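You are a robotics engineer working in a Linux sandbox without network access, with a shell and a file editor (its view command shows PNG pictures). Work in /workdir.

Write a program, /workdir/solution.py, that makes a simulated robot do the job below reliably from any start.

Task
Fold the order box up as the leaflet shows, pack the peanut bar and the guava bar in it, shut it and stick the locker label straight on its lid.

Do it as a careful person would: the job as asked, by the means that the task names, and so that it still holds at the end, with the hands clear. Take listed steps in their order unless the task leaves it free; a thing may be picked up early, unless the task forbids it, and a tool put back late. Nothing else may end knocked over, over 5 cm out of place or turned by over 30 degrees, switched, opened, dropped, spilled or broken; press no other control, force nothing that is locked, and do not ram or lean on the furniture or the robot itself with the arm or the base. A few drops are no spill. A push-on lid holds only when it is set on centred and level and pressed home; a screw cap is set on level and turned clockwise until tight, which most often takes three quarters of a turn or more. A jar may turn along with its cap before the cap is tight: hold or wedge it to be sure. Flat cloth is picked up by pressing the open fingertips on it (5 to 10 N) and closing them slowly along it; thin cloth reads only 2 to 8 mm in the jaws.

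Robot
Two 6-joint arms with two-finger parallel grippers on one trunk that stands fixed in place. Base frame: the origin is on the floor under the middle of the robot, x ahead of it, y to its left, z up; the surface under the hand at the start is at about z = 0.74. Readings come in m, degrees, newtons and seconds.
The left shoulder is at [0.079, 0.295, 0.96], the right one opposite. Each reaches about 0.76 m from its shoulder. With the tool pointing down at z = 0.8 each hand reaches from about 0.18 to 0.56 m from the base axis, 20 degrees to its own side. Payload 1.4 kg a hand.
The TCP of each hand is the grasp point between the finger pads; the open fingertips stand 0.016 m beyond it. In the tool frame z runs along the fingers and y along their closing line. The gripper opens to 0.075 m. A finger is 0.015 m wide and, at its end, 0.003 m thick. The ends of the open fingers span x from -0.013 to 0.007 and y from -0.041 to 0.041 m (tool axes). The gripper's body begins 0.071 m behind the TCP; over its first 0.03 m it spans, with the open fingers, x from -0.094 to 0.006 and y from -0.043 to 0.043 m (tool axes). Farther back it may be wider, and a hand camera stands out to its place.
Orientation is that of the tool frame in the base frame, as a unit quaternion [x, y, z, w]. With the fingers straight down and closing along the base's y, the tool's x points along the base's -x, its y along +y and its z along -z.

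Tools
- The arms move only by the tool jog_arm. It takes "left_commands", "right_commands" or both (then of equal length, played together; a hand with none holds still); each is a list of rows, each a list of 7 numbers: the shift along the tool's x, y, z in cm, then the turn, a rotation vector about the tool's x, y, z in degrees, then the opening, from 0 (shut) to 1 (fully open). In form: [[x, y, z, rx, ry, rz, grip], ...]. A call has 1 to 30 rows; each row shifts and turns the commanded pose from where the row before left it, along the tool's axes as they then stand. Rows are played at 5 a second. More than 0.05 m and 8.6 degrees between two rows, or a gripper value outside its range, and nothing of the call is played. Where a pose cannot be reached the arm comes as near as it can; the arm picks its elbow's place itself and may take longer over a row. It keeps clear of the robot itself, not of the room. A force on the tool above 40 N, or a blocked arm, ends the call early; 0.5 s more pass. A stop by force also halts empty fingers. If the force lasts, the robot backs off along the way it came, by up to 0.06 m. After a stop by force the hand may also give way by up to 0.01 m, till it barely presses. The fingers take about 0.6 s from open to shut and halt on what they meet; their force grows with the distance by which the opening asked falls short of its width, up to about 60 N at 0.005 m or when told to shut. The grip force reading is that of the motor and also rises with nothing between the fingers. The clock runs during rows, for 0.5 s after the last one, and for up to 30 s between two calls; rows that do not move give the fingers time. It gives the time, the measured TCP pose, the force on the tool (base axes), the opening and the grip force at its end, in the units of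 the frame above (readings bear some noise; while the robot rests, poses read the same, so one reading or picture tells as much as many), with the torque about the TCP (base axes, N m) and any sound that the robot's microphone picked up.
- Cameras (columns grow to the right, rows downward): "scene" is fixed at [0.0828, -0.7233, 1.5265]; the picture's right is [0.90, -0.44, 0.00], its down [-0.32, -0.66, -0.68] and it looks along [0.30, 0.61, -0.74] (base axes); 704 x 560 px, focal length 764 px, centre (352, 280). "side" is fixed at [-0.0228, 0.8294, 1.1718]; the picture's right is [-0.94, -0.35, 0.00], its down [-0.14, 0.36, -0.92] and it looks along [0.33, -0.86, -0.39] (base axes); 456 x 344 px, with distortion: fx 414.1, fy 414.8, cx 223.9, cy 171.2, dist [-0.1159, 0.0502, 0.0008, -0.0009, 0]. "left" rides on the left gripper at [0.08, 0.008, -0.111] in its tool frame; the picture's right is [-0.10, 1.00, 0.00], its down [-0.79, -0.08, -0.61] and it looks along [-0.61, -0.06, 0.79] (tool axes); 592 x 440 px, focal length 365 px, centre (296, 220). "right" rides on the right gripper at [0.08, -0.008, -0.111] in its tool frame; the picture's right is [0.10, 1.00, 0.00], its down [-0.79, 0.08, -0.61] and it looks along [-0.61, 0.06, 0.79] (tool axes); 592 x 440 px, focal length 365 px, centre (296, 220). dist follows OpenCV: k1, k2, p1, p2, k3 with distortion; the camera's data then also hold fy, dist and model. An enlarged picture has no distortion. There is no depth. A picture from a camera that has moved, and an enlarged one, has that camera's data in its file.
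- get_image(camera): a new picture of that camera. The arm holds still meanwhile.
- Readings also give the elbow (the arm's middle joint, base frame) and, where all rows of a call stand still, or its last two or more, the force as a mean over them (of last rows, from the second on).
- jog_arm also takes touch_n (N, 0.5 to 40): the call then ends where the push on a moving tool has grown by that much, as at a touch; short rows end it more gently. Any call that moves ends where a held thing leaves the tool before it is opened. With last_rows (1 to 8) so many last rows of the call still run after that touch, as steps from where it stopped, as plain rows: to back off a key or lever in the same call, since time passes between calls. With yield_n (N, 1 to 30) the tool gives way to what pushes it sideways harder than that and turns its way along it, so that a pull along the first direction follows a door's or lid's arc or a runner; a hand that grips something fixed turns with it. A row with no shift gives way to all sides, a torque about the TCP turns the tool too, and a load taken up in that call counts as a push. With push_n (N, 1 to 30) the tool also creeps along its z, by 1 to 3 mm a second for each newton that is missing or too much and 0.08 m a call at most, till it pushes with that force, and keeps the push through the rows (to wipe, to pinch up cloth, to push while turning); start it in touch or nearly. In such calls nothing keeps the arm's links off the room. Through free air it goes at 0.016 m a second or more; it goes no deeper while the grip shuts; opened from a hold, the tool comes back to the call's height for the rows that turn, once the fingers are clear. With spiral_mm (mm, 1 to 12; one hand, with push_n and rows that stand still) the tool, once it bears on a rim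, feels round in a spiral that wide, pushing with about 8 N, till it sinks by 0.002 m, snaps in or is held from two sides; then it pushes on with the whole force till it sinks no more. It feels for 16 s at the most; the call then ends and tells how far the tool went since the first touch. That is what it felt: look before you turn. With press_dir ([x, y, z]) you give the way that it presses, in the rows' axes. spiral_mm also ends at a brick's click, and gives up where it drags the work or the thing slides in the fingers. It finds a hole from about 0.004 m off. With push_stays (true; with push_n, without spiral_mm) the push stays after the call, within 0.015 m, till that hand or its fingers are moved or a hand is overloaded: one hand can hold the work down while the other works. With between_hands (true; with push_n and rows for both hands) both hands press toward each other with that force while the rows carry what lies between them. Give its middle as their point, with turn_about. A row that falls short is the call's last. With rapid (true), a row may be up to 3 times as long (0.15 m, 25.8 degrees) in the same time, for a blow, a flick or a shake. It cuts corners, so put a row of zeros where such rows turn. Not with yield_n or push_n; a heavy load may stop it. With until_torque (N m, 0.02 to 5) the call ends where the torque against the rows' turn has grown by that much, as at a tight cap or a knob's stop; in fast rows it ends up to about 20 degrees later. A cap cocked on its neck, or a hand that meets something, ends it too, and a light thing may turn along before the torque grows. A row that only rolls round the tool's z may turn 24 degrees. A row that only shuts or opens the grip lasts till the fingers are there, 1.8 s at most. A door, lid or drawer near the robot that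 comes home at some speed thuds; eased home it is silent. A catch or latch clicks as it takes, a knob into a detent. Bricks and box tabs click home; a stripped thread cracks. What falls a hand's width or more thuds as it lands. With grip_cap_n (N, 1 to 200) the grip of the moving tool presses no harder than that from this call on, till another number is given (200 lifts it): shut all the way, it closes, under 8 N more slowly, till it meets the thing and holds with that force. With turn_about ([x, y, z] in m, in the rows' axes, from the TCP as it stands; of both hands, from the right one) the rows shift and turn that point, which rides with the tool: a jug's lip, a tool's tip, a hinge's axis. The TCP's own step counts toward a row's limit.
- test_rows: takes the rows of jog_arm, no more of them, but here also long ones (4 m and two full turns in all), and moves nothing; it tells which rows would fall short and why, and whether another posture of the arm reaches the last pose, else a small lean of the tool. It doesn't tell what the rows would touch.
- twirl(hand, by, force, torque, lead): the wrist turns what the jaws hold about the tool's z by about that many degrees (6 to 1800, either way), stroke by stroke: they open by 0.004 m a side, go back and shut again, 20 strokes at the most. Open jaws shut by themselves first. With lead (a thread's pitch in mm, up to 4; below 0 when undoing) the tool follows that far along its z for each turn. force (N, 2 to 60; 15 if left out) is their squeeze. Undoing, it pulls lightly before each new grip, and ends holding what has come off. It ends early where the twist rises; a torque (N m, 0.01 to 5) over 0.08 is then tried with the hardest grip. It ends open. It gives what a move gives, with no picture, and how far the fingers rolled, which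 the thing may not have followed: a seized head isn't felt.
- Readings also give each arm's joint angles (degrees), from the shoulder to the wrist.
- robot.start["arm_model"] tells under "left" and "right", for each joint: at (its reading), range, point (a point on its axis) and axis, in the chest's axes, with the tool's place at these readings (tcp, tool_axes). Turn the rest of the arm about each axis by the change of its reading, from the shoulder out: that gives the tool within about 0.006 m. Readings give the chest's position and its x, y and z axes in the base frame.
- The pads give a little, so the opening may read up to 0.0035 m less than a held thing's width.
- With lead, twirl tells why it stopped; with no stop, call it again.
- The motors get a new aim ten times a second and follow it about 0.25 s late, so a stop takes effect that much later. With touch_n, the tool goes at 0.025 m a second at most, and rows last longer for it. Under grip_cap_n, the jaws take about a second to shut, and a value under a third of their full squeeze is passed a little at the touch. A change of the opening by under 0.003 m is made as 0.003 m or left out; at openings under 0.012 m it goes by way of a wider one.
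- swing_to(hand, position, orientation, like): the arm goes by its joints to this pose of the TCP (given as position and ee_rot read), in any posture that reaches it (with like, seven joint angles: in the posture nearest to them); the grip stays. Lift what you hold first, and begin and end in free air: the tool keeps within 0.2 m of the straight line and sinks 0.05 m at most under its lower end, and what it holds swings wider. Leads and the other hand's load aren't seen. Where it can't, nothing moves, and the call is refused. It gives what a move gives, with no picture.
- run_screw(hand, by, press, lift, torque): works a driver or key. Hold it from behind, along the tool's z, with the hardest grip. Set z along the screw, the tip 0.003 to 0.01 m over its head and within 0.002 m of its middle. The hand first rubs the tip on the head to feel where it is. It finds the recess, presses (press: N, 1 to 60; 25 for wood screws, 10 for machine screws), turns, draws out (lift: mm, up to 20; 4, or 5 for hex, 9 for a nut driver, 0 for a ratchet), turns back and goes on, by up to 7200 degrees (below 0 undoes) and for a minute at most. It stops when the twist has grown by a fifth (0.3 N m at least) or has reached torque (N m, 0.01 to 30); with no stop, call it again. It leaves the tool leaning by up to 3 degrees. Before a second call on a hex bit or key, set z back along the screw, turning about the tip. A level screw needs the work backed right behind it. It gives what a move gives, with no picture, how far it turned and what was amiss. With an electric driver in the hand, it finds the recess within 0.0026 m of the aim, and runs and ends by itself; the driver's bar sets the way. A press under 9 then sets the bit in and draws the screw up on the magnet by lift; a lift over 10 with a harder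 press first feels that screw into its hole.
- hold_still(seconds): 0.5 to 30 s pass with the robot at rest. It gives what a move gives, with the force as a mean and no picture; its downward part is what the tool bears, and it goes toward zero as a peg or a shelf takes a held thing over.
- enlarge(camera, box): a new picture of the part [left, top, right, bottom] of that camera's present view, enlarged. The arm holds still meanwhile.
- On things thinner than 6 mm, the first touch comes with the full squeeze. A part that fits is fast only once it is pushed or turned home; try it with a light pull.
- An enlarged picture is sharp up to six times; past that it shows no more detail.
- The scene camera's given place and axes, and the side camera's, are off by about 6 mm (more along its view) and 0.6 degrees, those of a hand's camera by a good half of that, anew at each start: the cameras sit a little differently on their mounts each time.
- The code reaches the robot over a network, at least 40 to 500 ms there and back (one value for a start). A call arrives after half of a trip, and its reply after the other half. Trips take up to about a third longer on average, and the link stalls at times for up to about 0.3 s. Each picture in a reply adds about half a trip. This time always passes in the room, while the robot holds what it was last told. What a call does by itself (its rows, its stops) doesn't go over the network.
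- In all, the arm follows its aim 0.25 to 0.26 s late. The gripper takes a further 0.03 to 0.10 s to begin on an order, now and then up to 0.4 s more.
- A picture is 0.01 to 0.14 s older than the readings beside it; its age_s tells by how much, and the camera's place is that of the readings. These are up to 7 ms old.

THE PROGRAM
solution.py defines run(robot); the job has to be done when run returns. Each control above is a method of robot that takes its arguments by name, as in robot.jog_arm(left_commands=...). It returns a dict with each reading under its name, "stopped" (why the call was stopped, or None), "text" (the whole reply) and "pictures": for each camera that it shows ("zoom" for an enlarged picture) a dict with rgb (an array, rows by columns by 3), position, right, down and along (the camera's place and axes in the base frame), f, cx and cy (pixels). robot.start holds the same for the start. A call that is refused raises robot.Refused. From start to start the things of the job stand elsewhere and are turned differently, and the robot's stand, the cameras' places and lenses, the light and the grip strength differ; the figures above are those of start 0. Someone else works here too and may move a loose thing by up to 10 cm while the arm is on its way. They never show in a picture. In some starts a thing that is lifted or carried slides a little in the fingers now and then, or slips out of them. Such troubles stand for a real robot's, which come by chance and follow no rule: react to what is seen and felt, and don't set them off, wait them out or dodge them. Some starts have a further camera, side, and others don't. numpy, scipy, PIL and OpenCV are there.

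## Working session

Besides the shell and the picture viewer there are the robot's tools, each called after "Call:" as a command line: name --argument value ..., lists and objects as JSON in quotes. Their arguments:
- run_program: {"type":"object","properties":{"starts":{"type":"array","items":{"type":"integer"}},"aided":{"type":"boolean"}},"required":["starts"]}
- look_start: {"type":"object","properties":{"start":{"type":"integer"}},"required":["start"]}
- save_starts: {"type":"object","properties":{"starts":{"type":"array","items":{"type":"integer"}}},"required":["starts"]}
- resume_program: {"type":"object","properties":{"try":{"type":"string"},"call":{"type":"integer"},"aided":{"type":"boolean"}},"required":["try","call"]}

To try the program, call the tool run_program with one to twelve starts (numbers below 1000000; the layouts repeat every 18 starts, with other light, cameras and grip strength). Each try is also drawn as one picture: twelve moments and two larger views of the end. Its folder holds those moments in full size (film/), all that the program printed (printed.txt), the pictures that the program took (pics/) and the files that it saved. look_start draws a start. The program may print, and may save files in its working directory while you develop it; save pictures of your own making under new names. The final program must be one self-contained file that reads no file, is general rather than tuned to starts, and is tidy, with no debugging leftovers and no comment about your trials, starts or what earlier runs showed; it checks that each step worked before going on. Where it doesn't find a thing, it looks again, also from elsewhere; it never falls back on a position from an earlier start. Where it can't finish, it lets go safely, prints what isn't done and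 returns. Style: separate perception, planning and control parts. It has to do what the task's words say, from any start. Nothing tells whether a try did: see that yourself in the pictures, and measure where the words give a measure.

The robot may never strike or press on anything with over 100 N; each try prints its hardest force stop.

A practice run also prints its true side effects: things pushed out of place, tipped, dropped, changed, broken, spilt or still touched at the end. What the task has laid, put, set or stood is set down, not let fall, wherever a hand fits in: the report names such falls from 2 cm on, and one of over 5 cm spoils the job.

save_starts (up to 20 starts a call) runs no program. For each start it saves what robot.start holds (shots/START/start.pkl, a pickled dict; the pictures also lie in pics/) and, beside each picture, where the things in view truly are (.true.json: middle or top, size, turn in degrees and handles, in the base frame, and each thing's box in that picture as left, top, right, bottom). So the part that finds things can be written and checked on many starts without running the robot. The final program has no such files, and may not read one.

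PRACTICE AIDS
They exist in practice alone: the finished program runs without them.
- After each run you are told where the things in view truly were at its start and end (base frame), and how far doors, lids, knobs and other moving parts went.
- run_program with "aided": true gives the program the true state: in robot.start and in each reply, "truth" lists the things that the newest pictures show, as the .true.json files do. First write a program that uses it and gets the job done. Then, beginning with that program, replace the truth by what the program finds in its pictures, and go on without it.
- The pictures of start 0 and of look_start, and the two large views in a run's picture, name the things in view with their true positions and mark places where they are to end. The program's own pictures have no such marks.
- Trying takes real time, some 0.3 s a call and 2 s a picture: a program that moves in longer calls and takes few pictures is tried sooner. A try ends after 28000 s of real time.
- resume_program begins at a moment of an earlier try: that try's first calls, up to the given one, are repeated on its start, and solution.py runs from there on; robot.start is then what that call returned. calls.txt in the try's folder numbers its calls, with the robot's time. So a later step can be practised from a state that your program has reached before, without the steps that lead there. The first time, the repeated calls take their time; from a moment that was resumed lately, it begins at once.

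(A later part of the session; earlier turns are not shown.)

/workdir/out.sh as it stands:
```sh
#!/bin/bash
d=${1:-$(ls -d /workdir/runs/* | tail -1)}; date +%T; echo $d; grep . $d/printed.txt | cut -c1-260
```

Call:
resume_program --try "041_start4" --call 117 --aided true

```text
start 4: the program ran to its end; ended at 451 s after 34 calls; force stops 0; side effects: ob box lid is still touched; picture: runs/042_start4/film.png
truly, at the start (base frame, m): order box middle [0.365, 0.065, 0.741], turned -96.0 degrees; peanut bar middle [0.58, 0.353, 0.748], turned 123.0 degrees; order box inside top [0.369, 0.064, 0.743], turned -96.0 degrees; guava bar middle [0.319, 0.309, 0.748], turned 105.0 degrees; locker label middle [0.524, -0.265, 0.815], turned -123.0 degrees; order box right front ear middle [0.269, -0.04, 0.741], turned to -0.0 degrees (shut 90.0, open 0.0); order box right outer wall middle [0.352, -0.057, 0.741], turned to -0.0 degrees (shut 90.0, open 0.0); order box right wall top middle [0.348, -0.089, 0.741], turned to 0.0 degrees (shut 90.0, open 0.0); order box right inner wall middle [0.345, -0.121, 0.741], turned to 0.0 degrees (shut 90.0, open 0.0); order box front wall middle [0.281, 0.074, 0.741], turned to 0.0 degrees (shut 90.0, open 0.0); order box left front ear middle [0.294, 0.188, 0.741], turned to -0.0 degrees (shut 90.0, open 0.0); order box left inner wall middle [0.386, 0.25, 0.741], turned to 0.0 degrees (shut 90.0, open 0.0); order box left wall top middle [0.382, 0.219, 0.741], turned to 0.0 degrees (shut 90.0, open 0.0); order box left outer wall middle [0.379, 0.186, 0.741], turned to -0.0 degrees (shut 90.0, open 0.0); order box right back ear middle [0.436, -0.059, 0.741], turned to 0.0 degrees (shut 90.0, open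 0.0); order box back wall middle [0.45, 0.055, 0.741], turned to -0.0 degrees (shut 90.0, open 0.0)
truly, at the end (base frame, m): order box middle [0.349, -0.079, 0.742], turned -90.0 degrees; peanut bar middle [0.58, 0.353, 0.748], turned 123.0 degrees; order box inside top [0.353, -0.079, 0.743], turned -90.0 degrees; guava bar middle [0.319, 0.309, 0.748], turned 105.0 degrees; locker label middle [0.524, -0.265, 0.815], turned -123.0 degrees; order box right front ear middle [0.311, -0.169, 0.774], turned to 89.3 degrees (shut 90.0, open 0.0); order box back wall middle [0.419, -0.079, 0.768], turned to 63.8 degrees (shut 90.0, open 0.0); order box left inner wall middle [0.35, 0.107, 0.755], turned to 0.6 degrees (shut 90.0, open 0.0); order box left wall top middle [0.35, 0.076, 0.75], turned to 0.4 degrees (shut 90.0, open 0.0); order box front wall middle [0.287, -0.078, 0.77], turned to 78.5 degrees (shut 90.0, open 0.0); order box right outer wall middle [0.348, -0.201, 0.742], turned to 0.6 degrees (shut 90.0, open 0.0); order box right back ear middle [0.416, -0.194, 0.767], turned to 1.8 degrees (shut 90.0, open 0.0); order box left outer wall middle [0.35, 0.044, 0.746], turned to 7.9 degrees (shut 90.0, open 0.0); order box left front ear middle [0.312, 0.016, 0.774], turned to 79.6 degrees (shut 90.0, open 0.0); order box left back ear middle [0.396, 0.014, 0.777], turned to 82.1 degrees (shut 90.0, open 0.0); order box lid middle [0.456, -0.079, 0.843], turned to -0.4 degrees (shut 90.0, open 0.0)
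truly, parts that move: order box right front ear turns from 90 (shut) to 0 (open) degrees: -0 at the start, -0 to 97.8 on the way, 89.3 at the end; order box right outer wall turns from 90 (shut) to 0 (open) degrees: -0 at the start, -0 to 0.6 on the way, 0.6 at the end; order box right wall top turns from 90 (shut) to 0 (open) degrees: 0 at the start, -0.1 to 0.9 on the way, 0.9 at the end; order box right inner wall turns from 90 (shut) to 0 (open) degrees: 0 at the start, 0 to 0.1 on the way, 0.1 at the end; order box front wall turns from 90 (shut) to 0 (open) degrees: 0 at the start, 0 to 78.5 on the way, 78.5 at the end; order box left front ear turns from 90 (shut) to 0 (open) degrees: -0 at the start, -0 to 79.6 on the way, 79.6 at the end; order box left inner wall turns from 90 (shut) to 0 (open) degrees: 0 at the start, 0 to 10.2 on the way, 0.6 at the end; order box left wall top turns from 90 (shut) to 0 (open) degrees: 0 at the start, -0.1 to 11.2 on the way, 0.4 at the end
```

```bash
cd /workdir && ./out.sh | sed 's/ tuck=1?//'
```

```text
07:16:32
/workdir/runs/042_start4
# right back ear right (60, 0.6, 48, 12, (1.2)) cost 2.77 | hold (0, 50, 1.5, 0) [0.01 0.34] | cpu 0.3
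126 394s right back ear5 box 356,1,-0.6 front=78 back=67 lfe=80 lbe=82 lo=10 lt=1 li=1? rfe=89 rbe=2 | r 12,-114,20 e-5,2,6 w[ 0.2 1.7 -1.7]
128 407s right back ear9 box 356,1,-0.6 front=78 back=67 lfe=80 lbe=82 lo=10 lt=1 li=1? rfe=89 rbe=2 | r 27,-55,19 e6,4,5 w[ 0.6 0.6 -1.4]
129 411s right back ear13 box 356,1,-0.6 front=78 back=67 lfe=80 lbe=82 lo=10 lt=1 li=1? rfe=89 rbe=2 | r 14,-150,53 e1,0,4 w[-0.1 1.4 -1.5]
CHECKPOINT ears 042_start4 131
133 423s hold1 box 356,1,-0.5 front=78 back=67 tuck=1 lfe=80? lbe=82 lo=10? lt=1? li=1? rfe=89 rbe=2 | r 24,-116,59 e-1,-2,1 w[ 0. 0.2 -0.6] o75.0
135 425s hold2 box 356,1,-0.5 front=78 back=67 tuck=1 lfe=80? lbe=82 lo=10? lt=1? li=1? rfe=89 rbe=2 | r 21,-117,43 e-4,-3,-5 w[-0. 0.4 -0.8] o75.0
136 427s hold3 box 356,1,-1.2 front=78 back=65 tuck=1 lfe=80? lbe=82 lo=10? lt=1? li=1? rfe=96 rbe=2 | r 17,-117,39 e-4,-3,-6 w[ 0.1 0.2 -2.3] o75.0
138 428s hold4 box 356,1,-1.5 front=78 back=65 tuck=1 lfe=80? lbe=82 lo=10? lt=1? li=1? rfe=98 rbe=2 | r 13,-120,34 e-9,-6,-11 w[-0.4 -0.1 -9.1] o75.0
CHECKPOINT hold 042_start4 138
(-1, 0, -10) 0.06492031203380748
140 436s roll6 box 349,-79,-0.2 front=78 back=64 lfe=80 lbe=82? lo=9 rfe=89 rbe=2 | l -2,165,106 e-0,-8,2 w[0.1 0.9 0.3]
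141 438s roll8 box 349,-79,-0.2 front=78 back=64 lfe=80 lbe=82 lo=9 rfe=89 rbe=2 | l -2,153,78 e1,-4,-3 w[-0.2 0.3 0.2] o40.9
143 439s roll9 box 349,-79,-0.2 front=78 back=64 lfe=80 lbe=82 lo=9 rfe=89 rbe=2 | l -6,163,53 e-4,3,-6 w[0.2 0.3 0.3] o64.9
144 441s roll10 box 349,-79,-0.2 front=78 back=64 lfe=80 lbe=82 lo=9 rfe=89 rbe=2 | l -8,168,38 e-5,6,-5 w[0.2 0.5 0.2] o60.7
145 442s roll11 box 349,-79,-0.2 front=78 back=64 lfe=80 lbe=82 lo=9 rfe=89 rbe=2 | l -4,157,32 e-2,-2,-0 w[0.2 0.3 0.2] o41.2
146 443s roll12 box 349,-79,-0.2 front=78 back=64 lfe=80 lbe=82 lo=9 rfe=89 rbe=2 | l -5,164,22 e-3,-0,0 w[0.2 0.2 0.2] o23.7
147 445s roll13 box 349,-79,-0.2 front=78 back=64 lfe=80 lbe=82 lo=9 rfe=89 rbe=2 | l -2,170,19 e0,-0,0 w[-0. -0.1 -0.2] o9.2
150 448s roll14 box 349,-79,-0.2 front=78 back=64 lfe=80 lbe=82 lo=9 rfe=89 rbe=2 | l -1,170,18 e1,-1,0 w[-0.2 -0. -0. ]
151 451s roll16 box 349,-79,-0.4 front=78 back=64 lfe=80 lbe=82 lo=8 rfe=89 rbe=2 | l -1,170,79 e1,0,1 w[-0.3 -0.2 -0.6] o35.0
CHECKPOINT roll 042_start4 151
```

```bash
cd /workdir && ls && wc -l src/* exp/*.py
```

```text
__pycache__
build.sh
bx.sh
dry.py
exp
lib.py
mont.py
out.sh
pics
plot.py
runs
shots
solution.py
src
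src_old1
start0
tmp
v.py
   172 src/a_geom.py
    82 src/b_model.py
    20 src/c0_world.py
    29 src/c1_armmodel.py
   253 src/d_plan.py
   141 src/e_ctl.py
   118 src/f0_hands.py
   277 src/f1_moves.py
   194 exp/ctl0.py
    57 exp/dev0.py
   153 exp/dev1.py
    24 exp/e1.py
    15 exp/e10.py
    18 exp/e11.py
     5 exp/e12.py
    26 exp/e13.py
     7 exp/e14.py
    17 exp/e15.py
    16 exp/e16.py
    10 exp/e17.py
     9 exp/e18.py
    17 exp/e2.py
    13 exp/e3.py
    15 exp/e4.py
    25 exp/e5.py
    19 exp/e6.py
    18 exp/e7.py
    15 exp/e8.py
    18 exp/e9.py
    54 exp/flatfit.py
  1837 total
```

```bash
cd /workdir && cat src/a_geom.py src/b_model.py src/c0_world.py
```

```text
from dataclasses import dataclass, field, replace
from itertools import product

import cv2
import numpy as np
from scipy.spatial.transform import Rotation

# ----------------------------------------------------------------------------------------------
# Geometry: poses are 4 x 4 matrices, lengths in m, angles in degrees
# ----------------------------------------------------------------------------------------------

X, Y, Z = np.eye(3)
SIDES = ("left", "right")
SIGN = {"left": 1.0, "right": -1.0}
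OTHER = {"left": "right", "right": "left"}


def unit(v):
    v = np.asarray(v, float)
    return v / np.maximum(np.linalg.norm(v, axis=-1, keepdims=True), 1e-12)


def sin(degrees):
    return np.sin(np.radians(degrees))


def cos(degrees):
    return np.cos(np.radians(degrees))


def rotvec(v):
    """The rotation matrix of a rotation vector in radians."""
    return cv2.Rodrigues(np.asarray(v, float))[0]


def rot(axis, degrees):
    K = np.array([[0, -axis[2], axis[1]], [axis[2], 0, -axis[0]], [-axis[1], axis[0], 0]])
    angle = np.asarray(degrees, float)[..., None, None]
    return np.eye(3) + sin(angle) * K + (1 - cos(angle)) * (K @ K)


def log_rot(R):
    return Rotation.from_matrix(R).as_rotvec()


def pose(R=np.eye(3), p=(0.0, 0.0, 0.0)):
    T = np.zeros(np.broadcast_shapes(np.shape(R)[:-2], np.shape(p)[:-1]) + (4, 4))
    T[..., :3, :3], T[..., :3, 3], T[..., 3, 3] = R, p, 1.0
    return T


def inv(T):
    return pose(T[:3, :3].T, -T[:3, :3].T @ T[:3, 3])


def apply(T, points):
    points = np.asarray(points, float)
    if T.ndim == 2 or points.ndim == 1:
        return points @ np.swapaxes(T[..., :3, :3], -1, -2) + T[..., :3, 3]
    return points @ np.swapaxes(T[..., :3, :3], -1, -2) + T[..., None, :3, 3]


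def shifted(T, by):
    return pose(T[..., :3, :3], T[..., :3, 3] + by)


def turn_about(point, axis, degrees):
    R = rot(axis, degrees)
    return pose(R, point - R @ np.asarray(point, float))


def gap(A, B):
    """Distance and angle between two poses."""
    cosine = (np.trace(A[:3, :3].T @ B[:3, :3]) - 1) / 2
    return np.linalg.norm(A[:3, 3] - B[:3, 3]), np.degrees(np.arccos(np.clip(cosine, -1, 1)))


def blend(A, B, s):
    R = A[:3, :3] @ rotvec(s * log_rot(A[:3, :3].T @ B[:3, :3]))
    return pose(R, (1 - s) * A[:3, 3] + s * B[:3, 3])


def wrap(degrees, period=360.0):
    return (degrees + period / 2) % period - period / 2


# ----------------------------------------------------------------------------------------------
# Arm kinematics
# ----------------------------------------------------------------------------------------------

ARM_BASE = {"left": np.array([0.06, 0.3, 0.96]), "right": np.array([0.06, -0.3, 0.96])}
LINKS = np.array([[0, 0, 0], [0.02, 0, 0], [0, 0, 0.264], [0.245, 0, 0.06], [0.074, 0, 0], [0, 0, 0]], float)
JOINT_AXES = np.array([Z, Y, Y, Y, Z, X])
FLANGE_TO_TCP = pose(np.array([-Z, Y, X]).T, (0.1663, 0.0, -0.044))
TCP_TO_TIP = pose(p=(0.0, 0.0, 0.016))
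TIP_TO_TCP = inv(TCP_TO_TIP)
WIDEST = 0.075
LINK_MASSES = [(1, 1.47, (0, 0, 0.13)), (2, 0.98, (0.12, 0, 0.054)), (3, 0.47, (0.054, 0, 0.04)),
               (4, 0.4, (0, 0, 0)), (5, 0.7, (0.075, 0, 0))]
JOINT_STIFFNESS = np.array([80.0, 80.0, 80.0, 10.0, 10.0, 10.0])  # N m a radian
JOINT_LOW = np.array([-140.0, -84.0, -84.0, -84.0, -84.0, -114.0])
JOINT_HIGH = np.array([140.0, 114.0, 81.0, 84.0, 84.0, 114.0])


def joints_from_reading(side, reading):
    s = SIGN[side]
    a = reading
    return np.array([-s * a[0], a[1], a[3] - 90, a[4], s * (a[5] - 90), -s * a[6]])


def joints_to_reading(side, q):
    s = SIGN[side]
    return [float(a) for a in (-s * q[0], q[1], 0, q[2] + 90, q[3], 90 + s * q[4], -s * q[5])]


def link_frames(side, q):
    """The frames after each of the six joints, and that of the TCP."""
    T, frames = pose(p=ARM_BASE[side]), []
    for i, (link, axis) in enumerate(zip(LINKS, JOINT_AXES)):
        T = T @ pose(rot(axis, q[..., i]), link)
        frames.append(T)
    return frames + [T @ FLANGE_TO_TCP]


def forward(side, q):
    return link_frames(side, q)[-1]


def inverse(side, T):
    """The elbow-up joint angles for TCP poses; NaN where they are out of reach."""
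    F = T @ inv(FLANGE_TO_TCP)
    w = F[..., :3, 3] - ARM_BASE[side]
    yaw = np.arctan2(w[..., 1], w[..., 0])
    M = rot(Z, -np.degrees(yaw)) @ F[..., :3, :3]
    pitch = np.arctan2(-M[..., 2, 0], M[..., 0, 0])
    swing = np.arcsin(np.clip(M[..., 1, 0], -1, 1))
    roll = np.arctan2(-M[..., 1, 2], M[..., 1, 1])
    r = np.hypot(w[..., 0], w[..., 1]) - LINKS[1, 0] - LINKS[4, 0] * np.cos(pitch)
    h = w[..., 2] + LINKS[4, 0] * np.sin(pitch)
    upper, fore = LINKS[2, 2], np.linalg.norm(LINKS[3])
    cosine = (r * r + h * h - upper ** 2 - fore ** 2) / (2 * upper * fore)
    bend = np.arccos(np.where(np.abs(cosine) > 1, np.nan, cosine))
    shoulder = np.arctan2(r, h) - np.arctan2(fore * np.sin(bend), upper + fore * np.cos(bend))
    elbow = bend - np.arctan2(LINKS[3, 0], LINKS[3, 2])
    return np.degrees(np.stack([yaw, shoulder, elbow, pitch - shoulder - elbow, swing, roll], axis=-1))


def joint_margin(q):
    """Degrees left to the nearest joint's end; negative where the joints can't be set so."""
    return np.nan_to_num(np.minimum(q - JOINT_LOW, JOINT_HIGH - q).min(axis=-1), nan=-90.0)


def jacobian(side, q, beyond=0.0):
    """How a point this far beyond the TCP moves with each joint's radian."""
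    frames = link_frames(side, q)
    point = apply(frames[-1], beyond * Z)
    return np.stack([np.cross(F[..., :3, :3] @ a, point - F[..., :3, 3]) for F, a in zip(frames, JOINT_AXES)], -1)


def give(side, q):
    """The degrees by which each joint gives for a newton at the fingertips."""
    return np.degrees(jacobian(side, q, 0.0145) / JOINT_STIFFNESS)


def gravity_torque(side, q):
    frames, torque = link_frames(side, q), np.zeros(6)
    axes = np.array([F[:3, :3] @ a for F, a in zip(frames, JOINT_AXES)])
    origins = np.array([F[:3, 3] for F in frames[:6]])
    for link, mass, centre in LINK_MASSES:
        arms = apply(frames[link], centre) - origins[:link + 1]
        torque[:link + 1] += 9.81 * mass * (arms[:, 0] * axes[:link + 1, 1] - arms[:, 1] * axes[:link + 1, 0])
    return torque
# ----------------------------------------------------------------------------------------------
# The order box: rigid panels on creases. Its frame lies in the middle of the bottom panel,
# with x toward the lid, y to the left and z up.
# ----------------------------------------------------------------------------------------------

CARD = 0.003  # thickness of the board


class Panel:
    """A panel as it lies in the flat blank. Corners are in mm; a third entry marks that the
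    edge from that corner on is a crease and not a cut."""

    def __init__(self, parent, pivot, axis, corners, holes=()):
        self.parent = parent
        self.pivot = np.array([pivot[0], pivot[1], 0.0]) / 1000
        self.axis = np.asarray(axis, float)
        self.outline = np.array([[c[0], c[1], 0.0] for c in corners]) / 1000
        self.holes = [np.array([[c[0], c[1], 0.0] for c in hole]) / 1000 for hole in holes]
        samples = [self._sample(self.outline, [len(c) == 2 for c in corners], 1.0)]
        samples += [self._sample(hole, [True] * len(hole), -1.0) for hole in self.holes]
        self.edge_points = np.vstack([s[0] for s in samples])
        self.edge_normals = np.vstack([s[1] for s in samples])
        self.outward = np.cross(Z, self.axis)

    @staticmethod
    def _sample(loop, is_cut, outward, spacing=0.004):
        following = np.roll(loop, -1, axis=0)
        outward *= np.sign(np.cross(loop, following)[:, 2].sum())
        points, normals = [np.zeros((0, 3))], [np.zeros((0, 3))]
        for a, b, cut in zip(loop, following, is_cut):
            n = int(np.linalg.norm(b - a) / spacing + 0.1)
            if cut and n:
                points.append(a + np.outer((np.arange(n) + 0.5) / n, b - a))
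                normals.append(np.tile(outward * np.cross(unit(b - a), Z), (n, 1)))
        return np.vstack(points), np.vstack(normals)


def make_panels():
    c = "crease"
    notch = [(-115.3 + 10.5 * np.sin(a), 10.5 * np.cos(a)) for a in np.linspace(0, np.pi, 7)]
    corner = [(255 + 22 * np.sin(a), 55.7 + 22 * np.cos(a)) for a in np.linspace(0, np.pi / 2, 6)]
    slots = [[(a * 18, b * 84.6), (a * 42, b * 84.6), (a * 42, b * 89), (a * 18, b * 89)]
             for a in (1, -1) for b in (1, -1)]
    panels = {
        "bottom": Panel("table", (56.5, 0), Y,
                        [(56.5, 93.2, c), (-56.5, 93.2, c), (-56.5, -93.2, c), (56.5, -93.2, c)], slots),
        "front": Panel("bottom", (-56.5, 0), Y,
                       [(-56.5, 90, c), (-115.3, 90)] + notch + [(-115.3, -90, c), (-56.5, -90, c)]),
        "back": Panel("bottom", (56.5, 0), -Y, [(56.5, 90, c), (114.2, 90, c), (114.2, -90, c), (56.5, -90, c)]),
        "lid": Panel("back", (114.2, 0), -Y, [(114.2, 82, c), (223.6, 82, c), (223.6, -82, c), (114.2, -82, c)]),
        "tuck": Panel("lid", (223.6, 0), -Y,
                      [(223.6, 77.7)] + corner + [(u, -v) for u, v in corner[::-1]] + [(223.6, -77.7, c)]),
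    }
    ear = [(113, 90), (111.1, 118.2), (96.9, 143), (64, 143), (59.5, 138.4), (59.5, 90, c)]
    wing = [(218.8, 82), (201.5, 131.5), (164, 131.5), (149, 122.8), (137, 113.8), (126.2, 103), (120, 92.4),
            (118, 82, c)]
    inner = [(54.3, 158.1), (51, 215), (41, 215), (39, 218.3), (21, 218.3), (19, 215)]
    inner += [(-u, v) for u, v in inner[:0:-1]] + [(-54.3, 158.1, c)]
    outer = [(58.3, 93.2), (58.3, 151.3, c), (-58.3, 151.3), (-58.3, 93.2, c)]
    top = [(54.5, 151.3), (54.5, 158.1, c), (-54.5, 158.1), (-54.5, 151.3, c)]
    for side, s in SIGN.items():
        def mirrored(corners, along=1.0):
            return [(along * p[0], s * p[1]) + tuple(p[2:]) for p in corners]
        panels[side + " front ear"] = Panel("front", (0, s * 90), s * X, mirrored(ear, -1.0))
        panels[side + " back ear"] = Panel("back", (0, s * 90), s * X, mirrored(ear))
        panels[side + " wing"] = Panel("lid", (0, s * 82), s * X, mirrored(wing))
        panels[side + " outer"] = Panel("bottom", (0, s * 93.2), s * X, mirrored(outer))
        panels[side + " top"] = Panel(side + " outer", (0, s * 151.3), s * X, mirrored(top))
        panels[side + " inner"] = Panel(side + " top", (0, s * 158.1), s * X, mirrored(inner))
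    return panels


PANELS = make_panels()


def panel_frames(angles, box=np.eye(4)):
    """For each panel, the pose that carries its points in the flat blank to where they are.
    The bottom's angle is that by which it is tipped up about its rear edge."""
    frames = {}
    for name, panel in PANELS.items():
        frames[name] = frames.get(panel.parent, box) @ turn_about(panel.pivot, panel.axis, angles.get(name, 0.0))
    return frames
class World:
    """What is known of the work place."""

    crease_strength = 0.9  # N m for each metre of crease

    def __init__(self):
        self.table = 0.74
        self.box = None
        self.angles = dict.fromkeys(PANELS, 0.0)
        self.things = {}

    def blocks(self):
        return self.things

    def frames(self, **moved):
        return panel_frames({**self.angles, **moved}, self.box)

    def is_fast(self, name):
        """Whether the panel is part of a side wall that has been rolled in."""
        return name.endswith(("outer", "top", "inner", "ear")) and self.angles[name.split()[0] + " outer"] > 80
```

```bash
cd /workdir && cat src/c1_armmodel.py src/d_plan.py
```

```text
class ArmModel:
    """How an arm and its camera differ from what the motors tell: joint offsets, the camera's
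    mount (mm, degrees), sag under gravity, and play."""

    USUAL = np.r_[np.zeros(12), 0, 0.05, 0.1, 0.35, 0, 0, -0.18, -0.08, -0.04, -0.06, -0.07, -0.09]
    SPREAD = np.r_[0.7, 1.5, 1.5, 3, 3, 3, 3, 3, 6, 0.35, 0.35, 0.35, 0.01, 0.03, 0.15, 0.2, 0.3, 0.01, [0.04] * 6]

    def __init__(self, side, mount):
        self.side, self.given_mount, self.values = side, mount, self.USUAL.copy()

    @property
    def offsets(self):
        return self.values[:6]

    @property
    def play(self):
        return self.values[18:]

    @property
    def mount(self):
        return self.given_mount @ pose(rotvec(np.radians(self.values[9:12])), self.values[6:9] / 1000)

    def error(self, q, slip):
        return self.offsets + self.values[12:18] * gravity_torque(self.side, q) + self.play * slip


def camera_pose(picture):
    U, _, V = np.linalg.svd(np.array([picture["right"], picture["down"], picture["along"]]).T)
    return pose(U @ V, picture["position"])
# ==============================================================================================
# PLANNING: the room that arms and things take up, and the choice among ways to make a move
# ==============================================================================================

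class Failure(Exception):
    """A step that didn't work or can't be made."""


def chain_of_balls(a, b, count):
    return np.linspace(a, b, count) / 1000


FINGER_BALLS = np.vstack([chain_of_balls((3, 1.5, 12, 3), (0, 3, -10, 6), 3),
                          chain_of_balls((-3, 1.5, 12, 3), (-17, 3, -11, 6), 3),
                          chain_of_balls((-2, 5, -22, 8), (-7, 12, -52, 13), 3),
                          chain_of_balls((-22, 5, -23, 8), (-42, 10, -52, 13), 3),
                          chain_of_balls((-25, 12, -54, 13), (-80, 8, -62, 12), 3)])
HAND_BALLS = np.vstack([chain_of_balls((x, -30, -77, 17), (x, 30, -77, 17), 3) for x in (-80, -44, -9)]
                       + [chain_of_balls((-44, 0, -105, 32), (-44, 0, -180, 32), 4),
                          chain_of_balls((-80, 0, -100, 15), (-80, 0, -100, 15), 1),
                          chain_of_balls((0, 0, -122, 9), (65, 0, -122, 9), 5)])
CAMERA_BALL = np.array([0.088, 0.009, -0.122, 0.019])
LINK_BALLS = {3: np.vstack([chain_of_balls((74, 0, 58, 34), (74, 0, 76, 34), 2),
                            chain_of_balls((7, 0, 0, 50), (52, 0, 70, 32), 3)]),
              2: chain_of_balls((58, 0, 59, 36), (247, 0, 64, 46), 6),
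              1: chain_of_balls((0, 0, 140, 45), (-10, 0, 305, 80), 4)}
FINGERS = 2 * len(FINGER_BALLS)  # the first balls of an arm cover its fingers,
FINGER_ENDS = 12  # and the first of those the fingers' ends
HAND = FINGERS + len(HAND_BALLS) + 1


def arm_balls(side, q, opening):
    """The middles and radii of balls that cover an arm, for any number of postures."""
    frames = link_frames(side, q)
    mirror = np.tile([[1, 1, 1, 1], [1, -1, 1, 1]], (len(FINGER_BALLS), 1))
    hand = np.vstack([np.repeat(FINGER_BALLS, 2, axis=0) * mirror, HAND_BALLS, CAMERA_BALL * [1, SIGN[side], 1, 1]])
    spread = np.zeros((HAND, 3))
    spread[:FINGERS, 1] = mirror[:, 1] / 2
    middles = [apply(frames[-1], hand[:, :3] + np.asarray(opening)[..., None, None] * spread)]
    middles += [apply(frames[link], balls[:, :3]) for link, balls in LINK_BALLS.items()]
    radii = np.concatenate([hand[:, 3]] + [balls[:, 3] for balls in LINK_BALLS.values()])
    return np.concatenate(middles, axis=-2).astype(np.float32), radii.astype(np.float32)


def ball_gaps(a, b):
    """For each posture in a, the least room between its balls and any of those in b."""
    here, there = a[0].reshape(-1, 3), b[0].reshape(-1, 3)
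    squares = (here ** 2).sum(1)[:, None] + (there ** 2).sum(1) - 2 * here @ there.T
    room = (np.sqrt(np.abs(squares)) - np.resize(b[1], len(there))).min(axis=1)
    return (room.reshape(a[0].shape[:-1]) - a[1]).min(axis=-1)


@dataclass
class Block:
    frame: np.ndarray
    half: np.ndarray
    berth: float = 0.025  # the room that an arm should leave to it
    weight: float = 4.0

    def gaps(self, balls):
        local = np.abs(apply(inv(self.frame).astype(np.float32), balls[0])) - np.float32(self.half)
        x, y, z = np.moveaxis(local, -1, 0)
        outside = np.sqrt(np.maximum(x, 0) ** 2 + np.maximum(y, 0) ** 2 + np.maximum(z, 0) ** 2)
        return outside + np.minimum(np.maximum(np.maximum(x, y), z), 0) - balls[1]


SHELF = Block(pose(p=(0.03, 0.0, 0.868)), np.array([0.12, 0.49, 0.026]), 0.03, 6.0)  # both arms stand on it
SHOULDERS = {side: Block(pose(p=ARM_BASE[side] + [0.01, 0, -0.01]), np.array([0.05, 0.05, 0.06]), 0.03, 6.0)
             for side in SIDES}
ARM_BERTH = 0.035
LEAST_ROOM = 0.008  # nearer to itself than this, the robot cuts a move short


def panel_block(name, frame):
    outline = PANELS[name].outline
    low, high = outline.min(axis=0), outline.max(axis=0)
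    if name.endswith("wing"):
        low = low + [0.015, 0, 0]
    limp = name.endswith(("ear", "wing", "tuck"))
    return Block(frame @ pose(p=(low + high) / 2), (high - low) / 2 + [0, 0, CARD / 2], 0.012, 0.7 if limp else 1.5)


def crowding(room, berth):
    return np.maximum(0, 1 - room / berth) ** 2


@dataclass
class Step:
    """A waypoint of the fingertips."""
    tip: np.ndarray
    opening: float = 0.0
    push: np.ndarray = field(default_factory=lambda: np.zeros(3))  # the force that they exert there
    angles: dict = field(default_factory=dict)  # the creases that have moved by then
    pace: float = 0.008  # the way covered in one row
    exact: bool = False  # whether the arm is trimmed onto this step before it goes on
    dwell: float = 0.0  # the seconds for which it then waits, so that a crease sets


@dataclass
class Move:
    side: str
    steps: list
    cost: float = 0.0
    note: object = None


class Planner:
    def __init__(self, world, arms):
        self.world, self.arms = world, arms
        self.random = np.random.default_rng(0)

    def obstacles(self, angles):
        world = self.world
        blocks = dict(world.blocks(), shelf=SHELF)
        if world.box is not None:
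            frames = panel_frames({**world.angles, **angles}, world.box)
            blocks.update({name: panel_block(name, frame) for name, frame in frames.items()})
        return blocks

    def gaps(self, balls, angles, touched):
        """The room that each posture leaves to each obstacle. Fingers may meet the touched ones,
        and their ends may come close to whatever lies flat."""
        gaps = {"table": (balls[0][..., FINGER_ENDS:, 2] - balls[1][FINGER_ENDS:]).min(axis=-1) - self.world.table}
        blocks = {"table": Block(np.eye(4), np.zeros(3), 0.012)}
        for name, block in self.obstacles(angles).items():
            flat = block.frame[2, 3] + np.abs(block.frame[2, :3]) @ block.half < self.world.table + 0.006
            if not flat:
                blocks[name] = block
                gaps[name] = block.gaps(balls)[..., FINGERS if name in touched else 0:].min(axis=-1)
        return gaps, blocks

    def as_read(self, side, q, pushes=None):
        """The joint angles that the robot reads in true postures, or that it is asked for to push there."""
        lead = 0.0 if pushes is None else np.einsum("...i,...ij", pushes, give(side, q))
        return q - self.arms[side].model.offsets + lead

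    def own_room(self, side, q, openings):
        """The room between each posture and the robot's stand, as the robot itself reckons it."""
        balls = arm_balls(side, self.as_read(side, q), openings)
        return np.minimum(SHELF.gaps(balls).min(axis=-1), SHOULDERS[side].gaps(balls)[..., :HAND].min(axis=-1))

    def costs(self, side, tips, openings, angles, touched):
        """How cramped each row of tip poses is, apart from the other arm; and its joint angles."""
        q = inverse(side, tips @ TIP_TO_TCP)
        margin = joint_margin(self.as_read(side, q)).min(axis=1)
        steady = np.nan_to_num(np.abs(np.diff(q, axis=1, prepend=q[:, :1]))).max(axis=(1, 2)) < 120
        able = np.flatnonzero((margin > 0) & steady)
        costs = np.full(len(tips), np.inf)
        if len(able):
            openings = np.broadcast_to(openings, q.shape[:2])[able]
            middles, radii = arm_balls(side, q[able], openings)
            worst = {}
            for i, moved in enumerate(angles):
                gaps, blocks = self.gaps((middles[:, i], radii), moved, touched)
                for name, block in blocks.items():
                    worst[name] = np.maximum(worst.get(name, 0), block.weight * crowding(gaps[name], block.berth))
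            own = self.own_room(side, q[able], openings).min(axis=1)
            total = sum(worst.values()) + 1.5 * crowding(margin[able], 12.0) + 6 * crowding(own, 0.025)
            costs[able] = np.where(own > LEAST_ROOM, total, np.inf)
        return costs, q

    def ranked(self, moves, touched):
        """The moves that can be made, cheapest first, each with its joint angles."""
        found = []
        for side in SIDES:
            own = [move for move in moves if move.side == side]
            if own:
                tips = np.array([[step.tip for step in move.steps] for move in own])
                openings = np.array([[step.opening for step in move.steps] for move in own])
                costs, q = self.costs(side, tips, openings, [step.angles for step in own[0].steps], touched)
                found += [(replace(m, cost=m.cost + c), j) for m, c, j in zip(own, costs, q) if np.isfinite(c)]
        if not found:
            raise Failure("no arm reaches there")
        return sorted(found, key=lambda entry: entry[0].cost)

    def between_arms(self, side, q, openings, other_q, other_openings, pushes=None, other_pushes=None):
        """The cost of each posture of one arm beside all the given postures of the other."""
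        other = OTHER[side]
        true = ball_gaps(arm_balls(side, q, openings), arm_balls(other, other_q, other_openings))
        read = ball_gaps(arm_balls(side, self.as_read(side, q), openings),
                         arm_balls(other, self.as_read(other, other_q), other_openings))
        if pushes is not None:
            read = np.minimum(read, ball_gaps(arm_balls(side, self.as_read(side, q, pushes), openings),
                                              arm_balls(other, self.as_read(other, other_q, other_pushes), other_openings)))
        return 6 * crowding(np.minimum(true, read), ARM_BERTH) + 20 * (read < LEAST_ROOM)

    def best(self, moves, touched):
        return self.ranked(moves, touched)[0][0]

    def best_with_hold(self, moves, touched, holds):
        """The best move together with a way for the other hand to hold the box down meanwhile."""
        ranked, best = self.ranked(moves, touched), None
        for side in SIDES:
            own = [entry for entry in ranked if entry[0].side == side][:25]
            options = [hold for hold in holds if hold.side != side]
            if not own or not options or own[0][0].cost > ranked[0][0].cost + 3:
                continue
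            states = [{}] + [step.angles for step in own[0][0].steps if step.angles]
            tips = np.array([hold.steps[-1].tip for hold in options])
            spans = np.array([hold.steps[-1].opening for hold in options])
            costs, q = self.costs(OTHER[side], np.repeat(tips[:, None], len(states), axis=1), spans[:, None], states,
                                  [name for name in PANELS if self.world.is_fast(name)])
            costs += [hold.cost for hold in options]
            fair = np.argsort(costs)[:min(150, np.isfinite(costs).sum())]
            for move, joints in own:
                if not len(fair) or (best and move.cost + costs[fair[0]] >= best[0]):
                    break
                twist = np.max([np.abs(np.cross(s.tip[:3, 3] - tips[fair, :3, 3], s.push)[:, 2]) for s in move.steps], 0)
                total = move.cost + costs[fair] + (twist / (0.35 + 3 * spans[fair])) ** 4 + self.between_arms(
                    OTHER[side], q[fair, 0], spans[fair], joints, np.array([step.opening for step in move.steps]),
                    options[0].steps[-1].push, np.array([step.push for step in move.steps]))
                if best is None or total.min() < best[0]:
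                    best = (total.min(), move, options[fair[total.argmin()]])
        if best is None:
            raise Failure("the box can't be held there")
        return replace(best[1], cost=best[0]), best[2]

    def way(self, side, goal, opening, load=None):
        """Tip poses that lead through free air from where the arm is aimed to the goal."""
        arm, other = self.arms[side], self.arms[OTHER[side]]
        ends = inverse(side, np.array([arm.aim, goal]) @ TIP_TO_TCP)
        if np.isnan(ends).any():
            raise Failure("out of the arm's reach")
        s = np.linspace(0, 1, 25)[:, None]
        bends = np.hstack([6.75 * s * (1 - s) ** 2, 6.75 * s ** 2 * (1 - s)])
        straight = forward(side, ends[0] + s * (ends[1] - ends[0]))
        length = np.linalg.norm(np.diff(straight[:, :3, 3], axis=0), axis=1).sum()
        best, reach = (np.inf, np.zeros((2, 3)), None), min(0.06, 0.01 + length / 3)
        detours = np.array([[Z * a, Z * b] for a, b in ((0, 0), (1, 1), (2, 0.3), (0.3, 2), (2, 2))]) * reach * 0.6
        for _ in range(5):
            q = inverse(side, shifted(straight, bends @ detours))
            for detour, path in zip(detours, q):
                cost = 4 * np.linalg.norm(detour, axis=1).sum()
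                if cost < best[0] and joint_margin(self.as_read(side, path[2:-2])).min() > -2:
                    cost += self._way_cost(side, path[1:-1], opening, other, load)
                    best = min(best, (cost, detour, path), key=lambda entry: entry[0])
            if best[0] - 4 * np.linalg.norm(best[1], axis=1).sum() < 0.4:
                break
            detours = best[1] + reach * self.random.normal(size=(14, 2, 3)) * 0.7
        if best[2] is None:
            raise Failure("no free way for the arm")
        return best[2], best[0]

    def _way_cost(self, side, path, opening, other, load):
        balls = arm_balls(side, path, opening)
        if load is not None:
            balls = (np.concatenate([balls[0], apply(forward(side, path) @ TCP_TO_TIP, load[:, :3])], axis=1),
                     np.concatenate([balls[1], load[:, 3]]))
        gaps, blocks = self.gaps(balls, {}, ())
        gaps["table"] = balls[0][..., 2].min(axis=-1) - self.world.table - 0.012
        costs = sum(2 * block.weight * crowding(gaps[name], block.berth + 0.006) for name, block in blocks.items())
        costs += 10 * crowding(self.own_room(side, path, opening), 0.03)
        return (costs + self.between_arms(side, path, opening, other.true_joints, other.opening)).sum() / 2
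```

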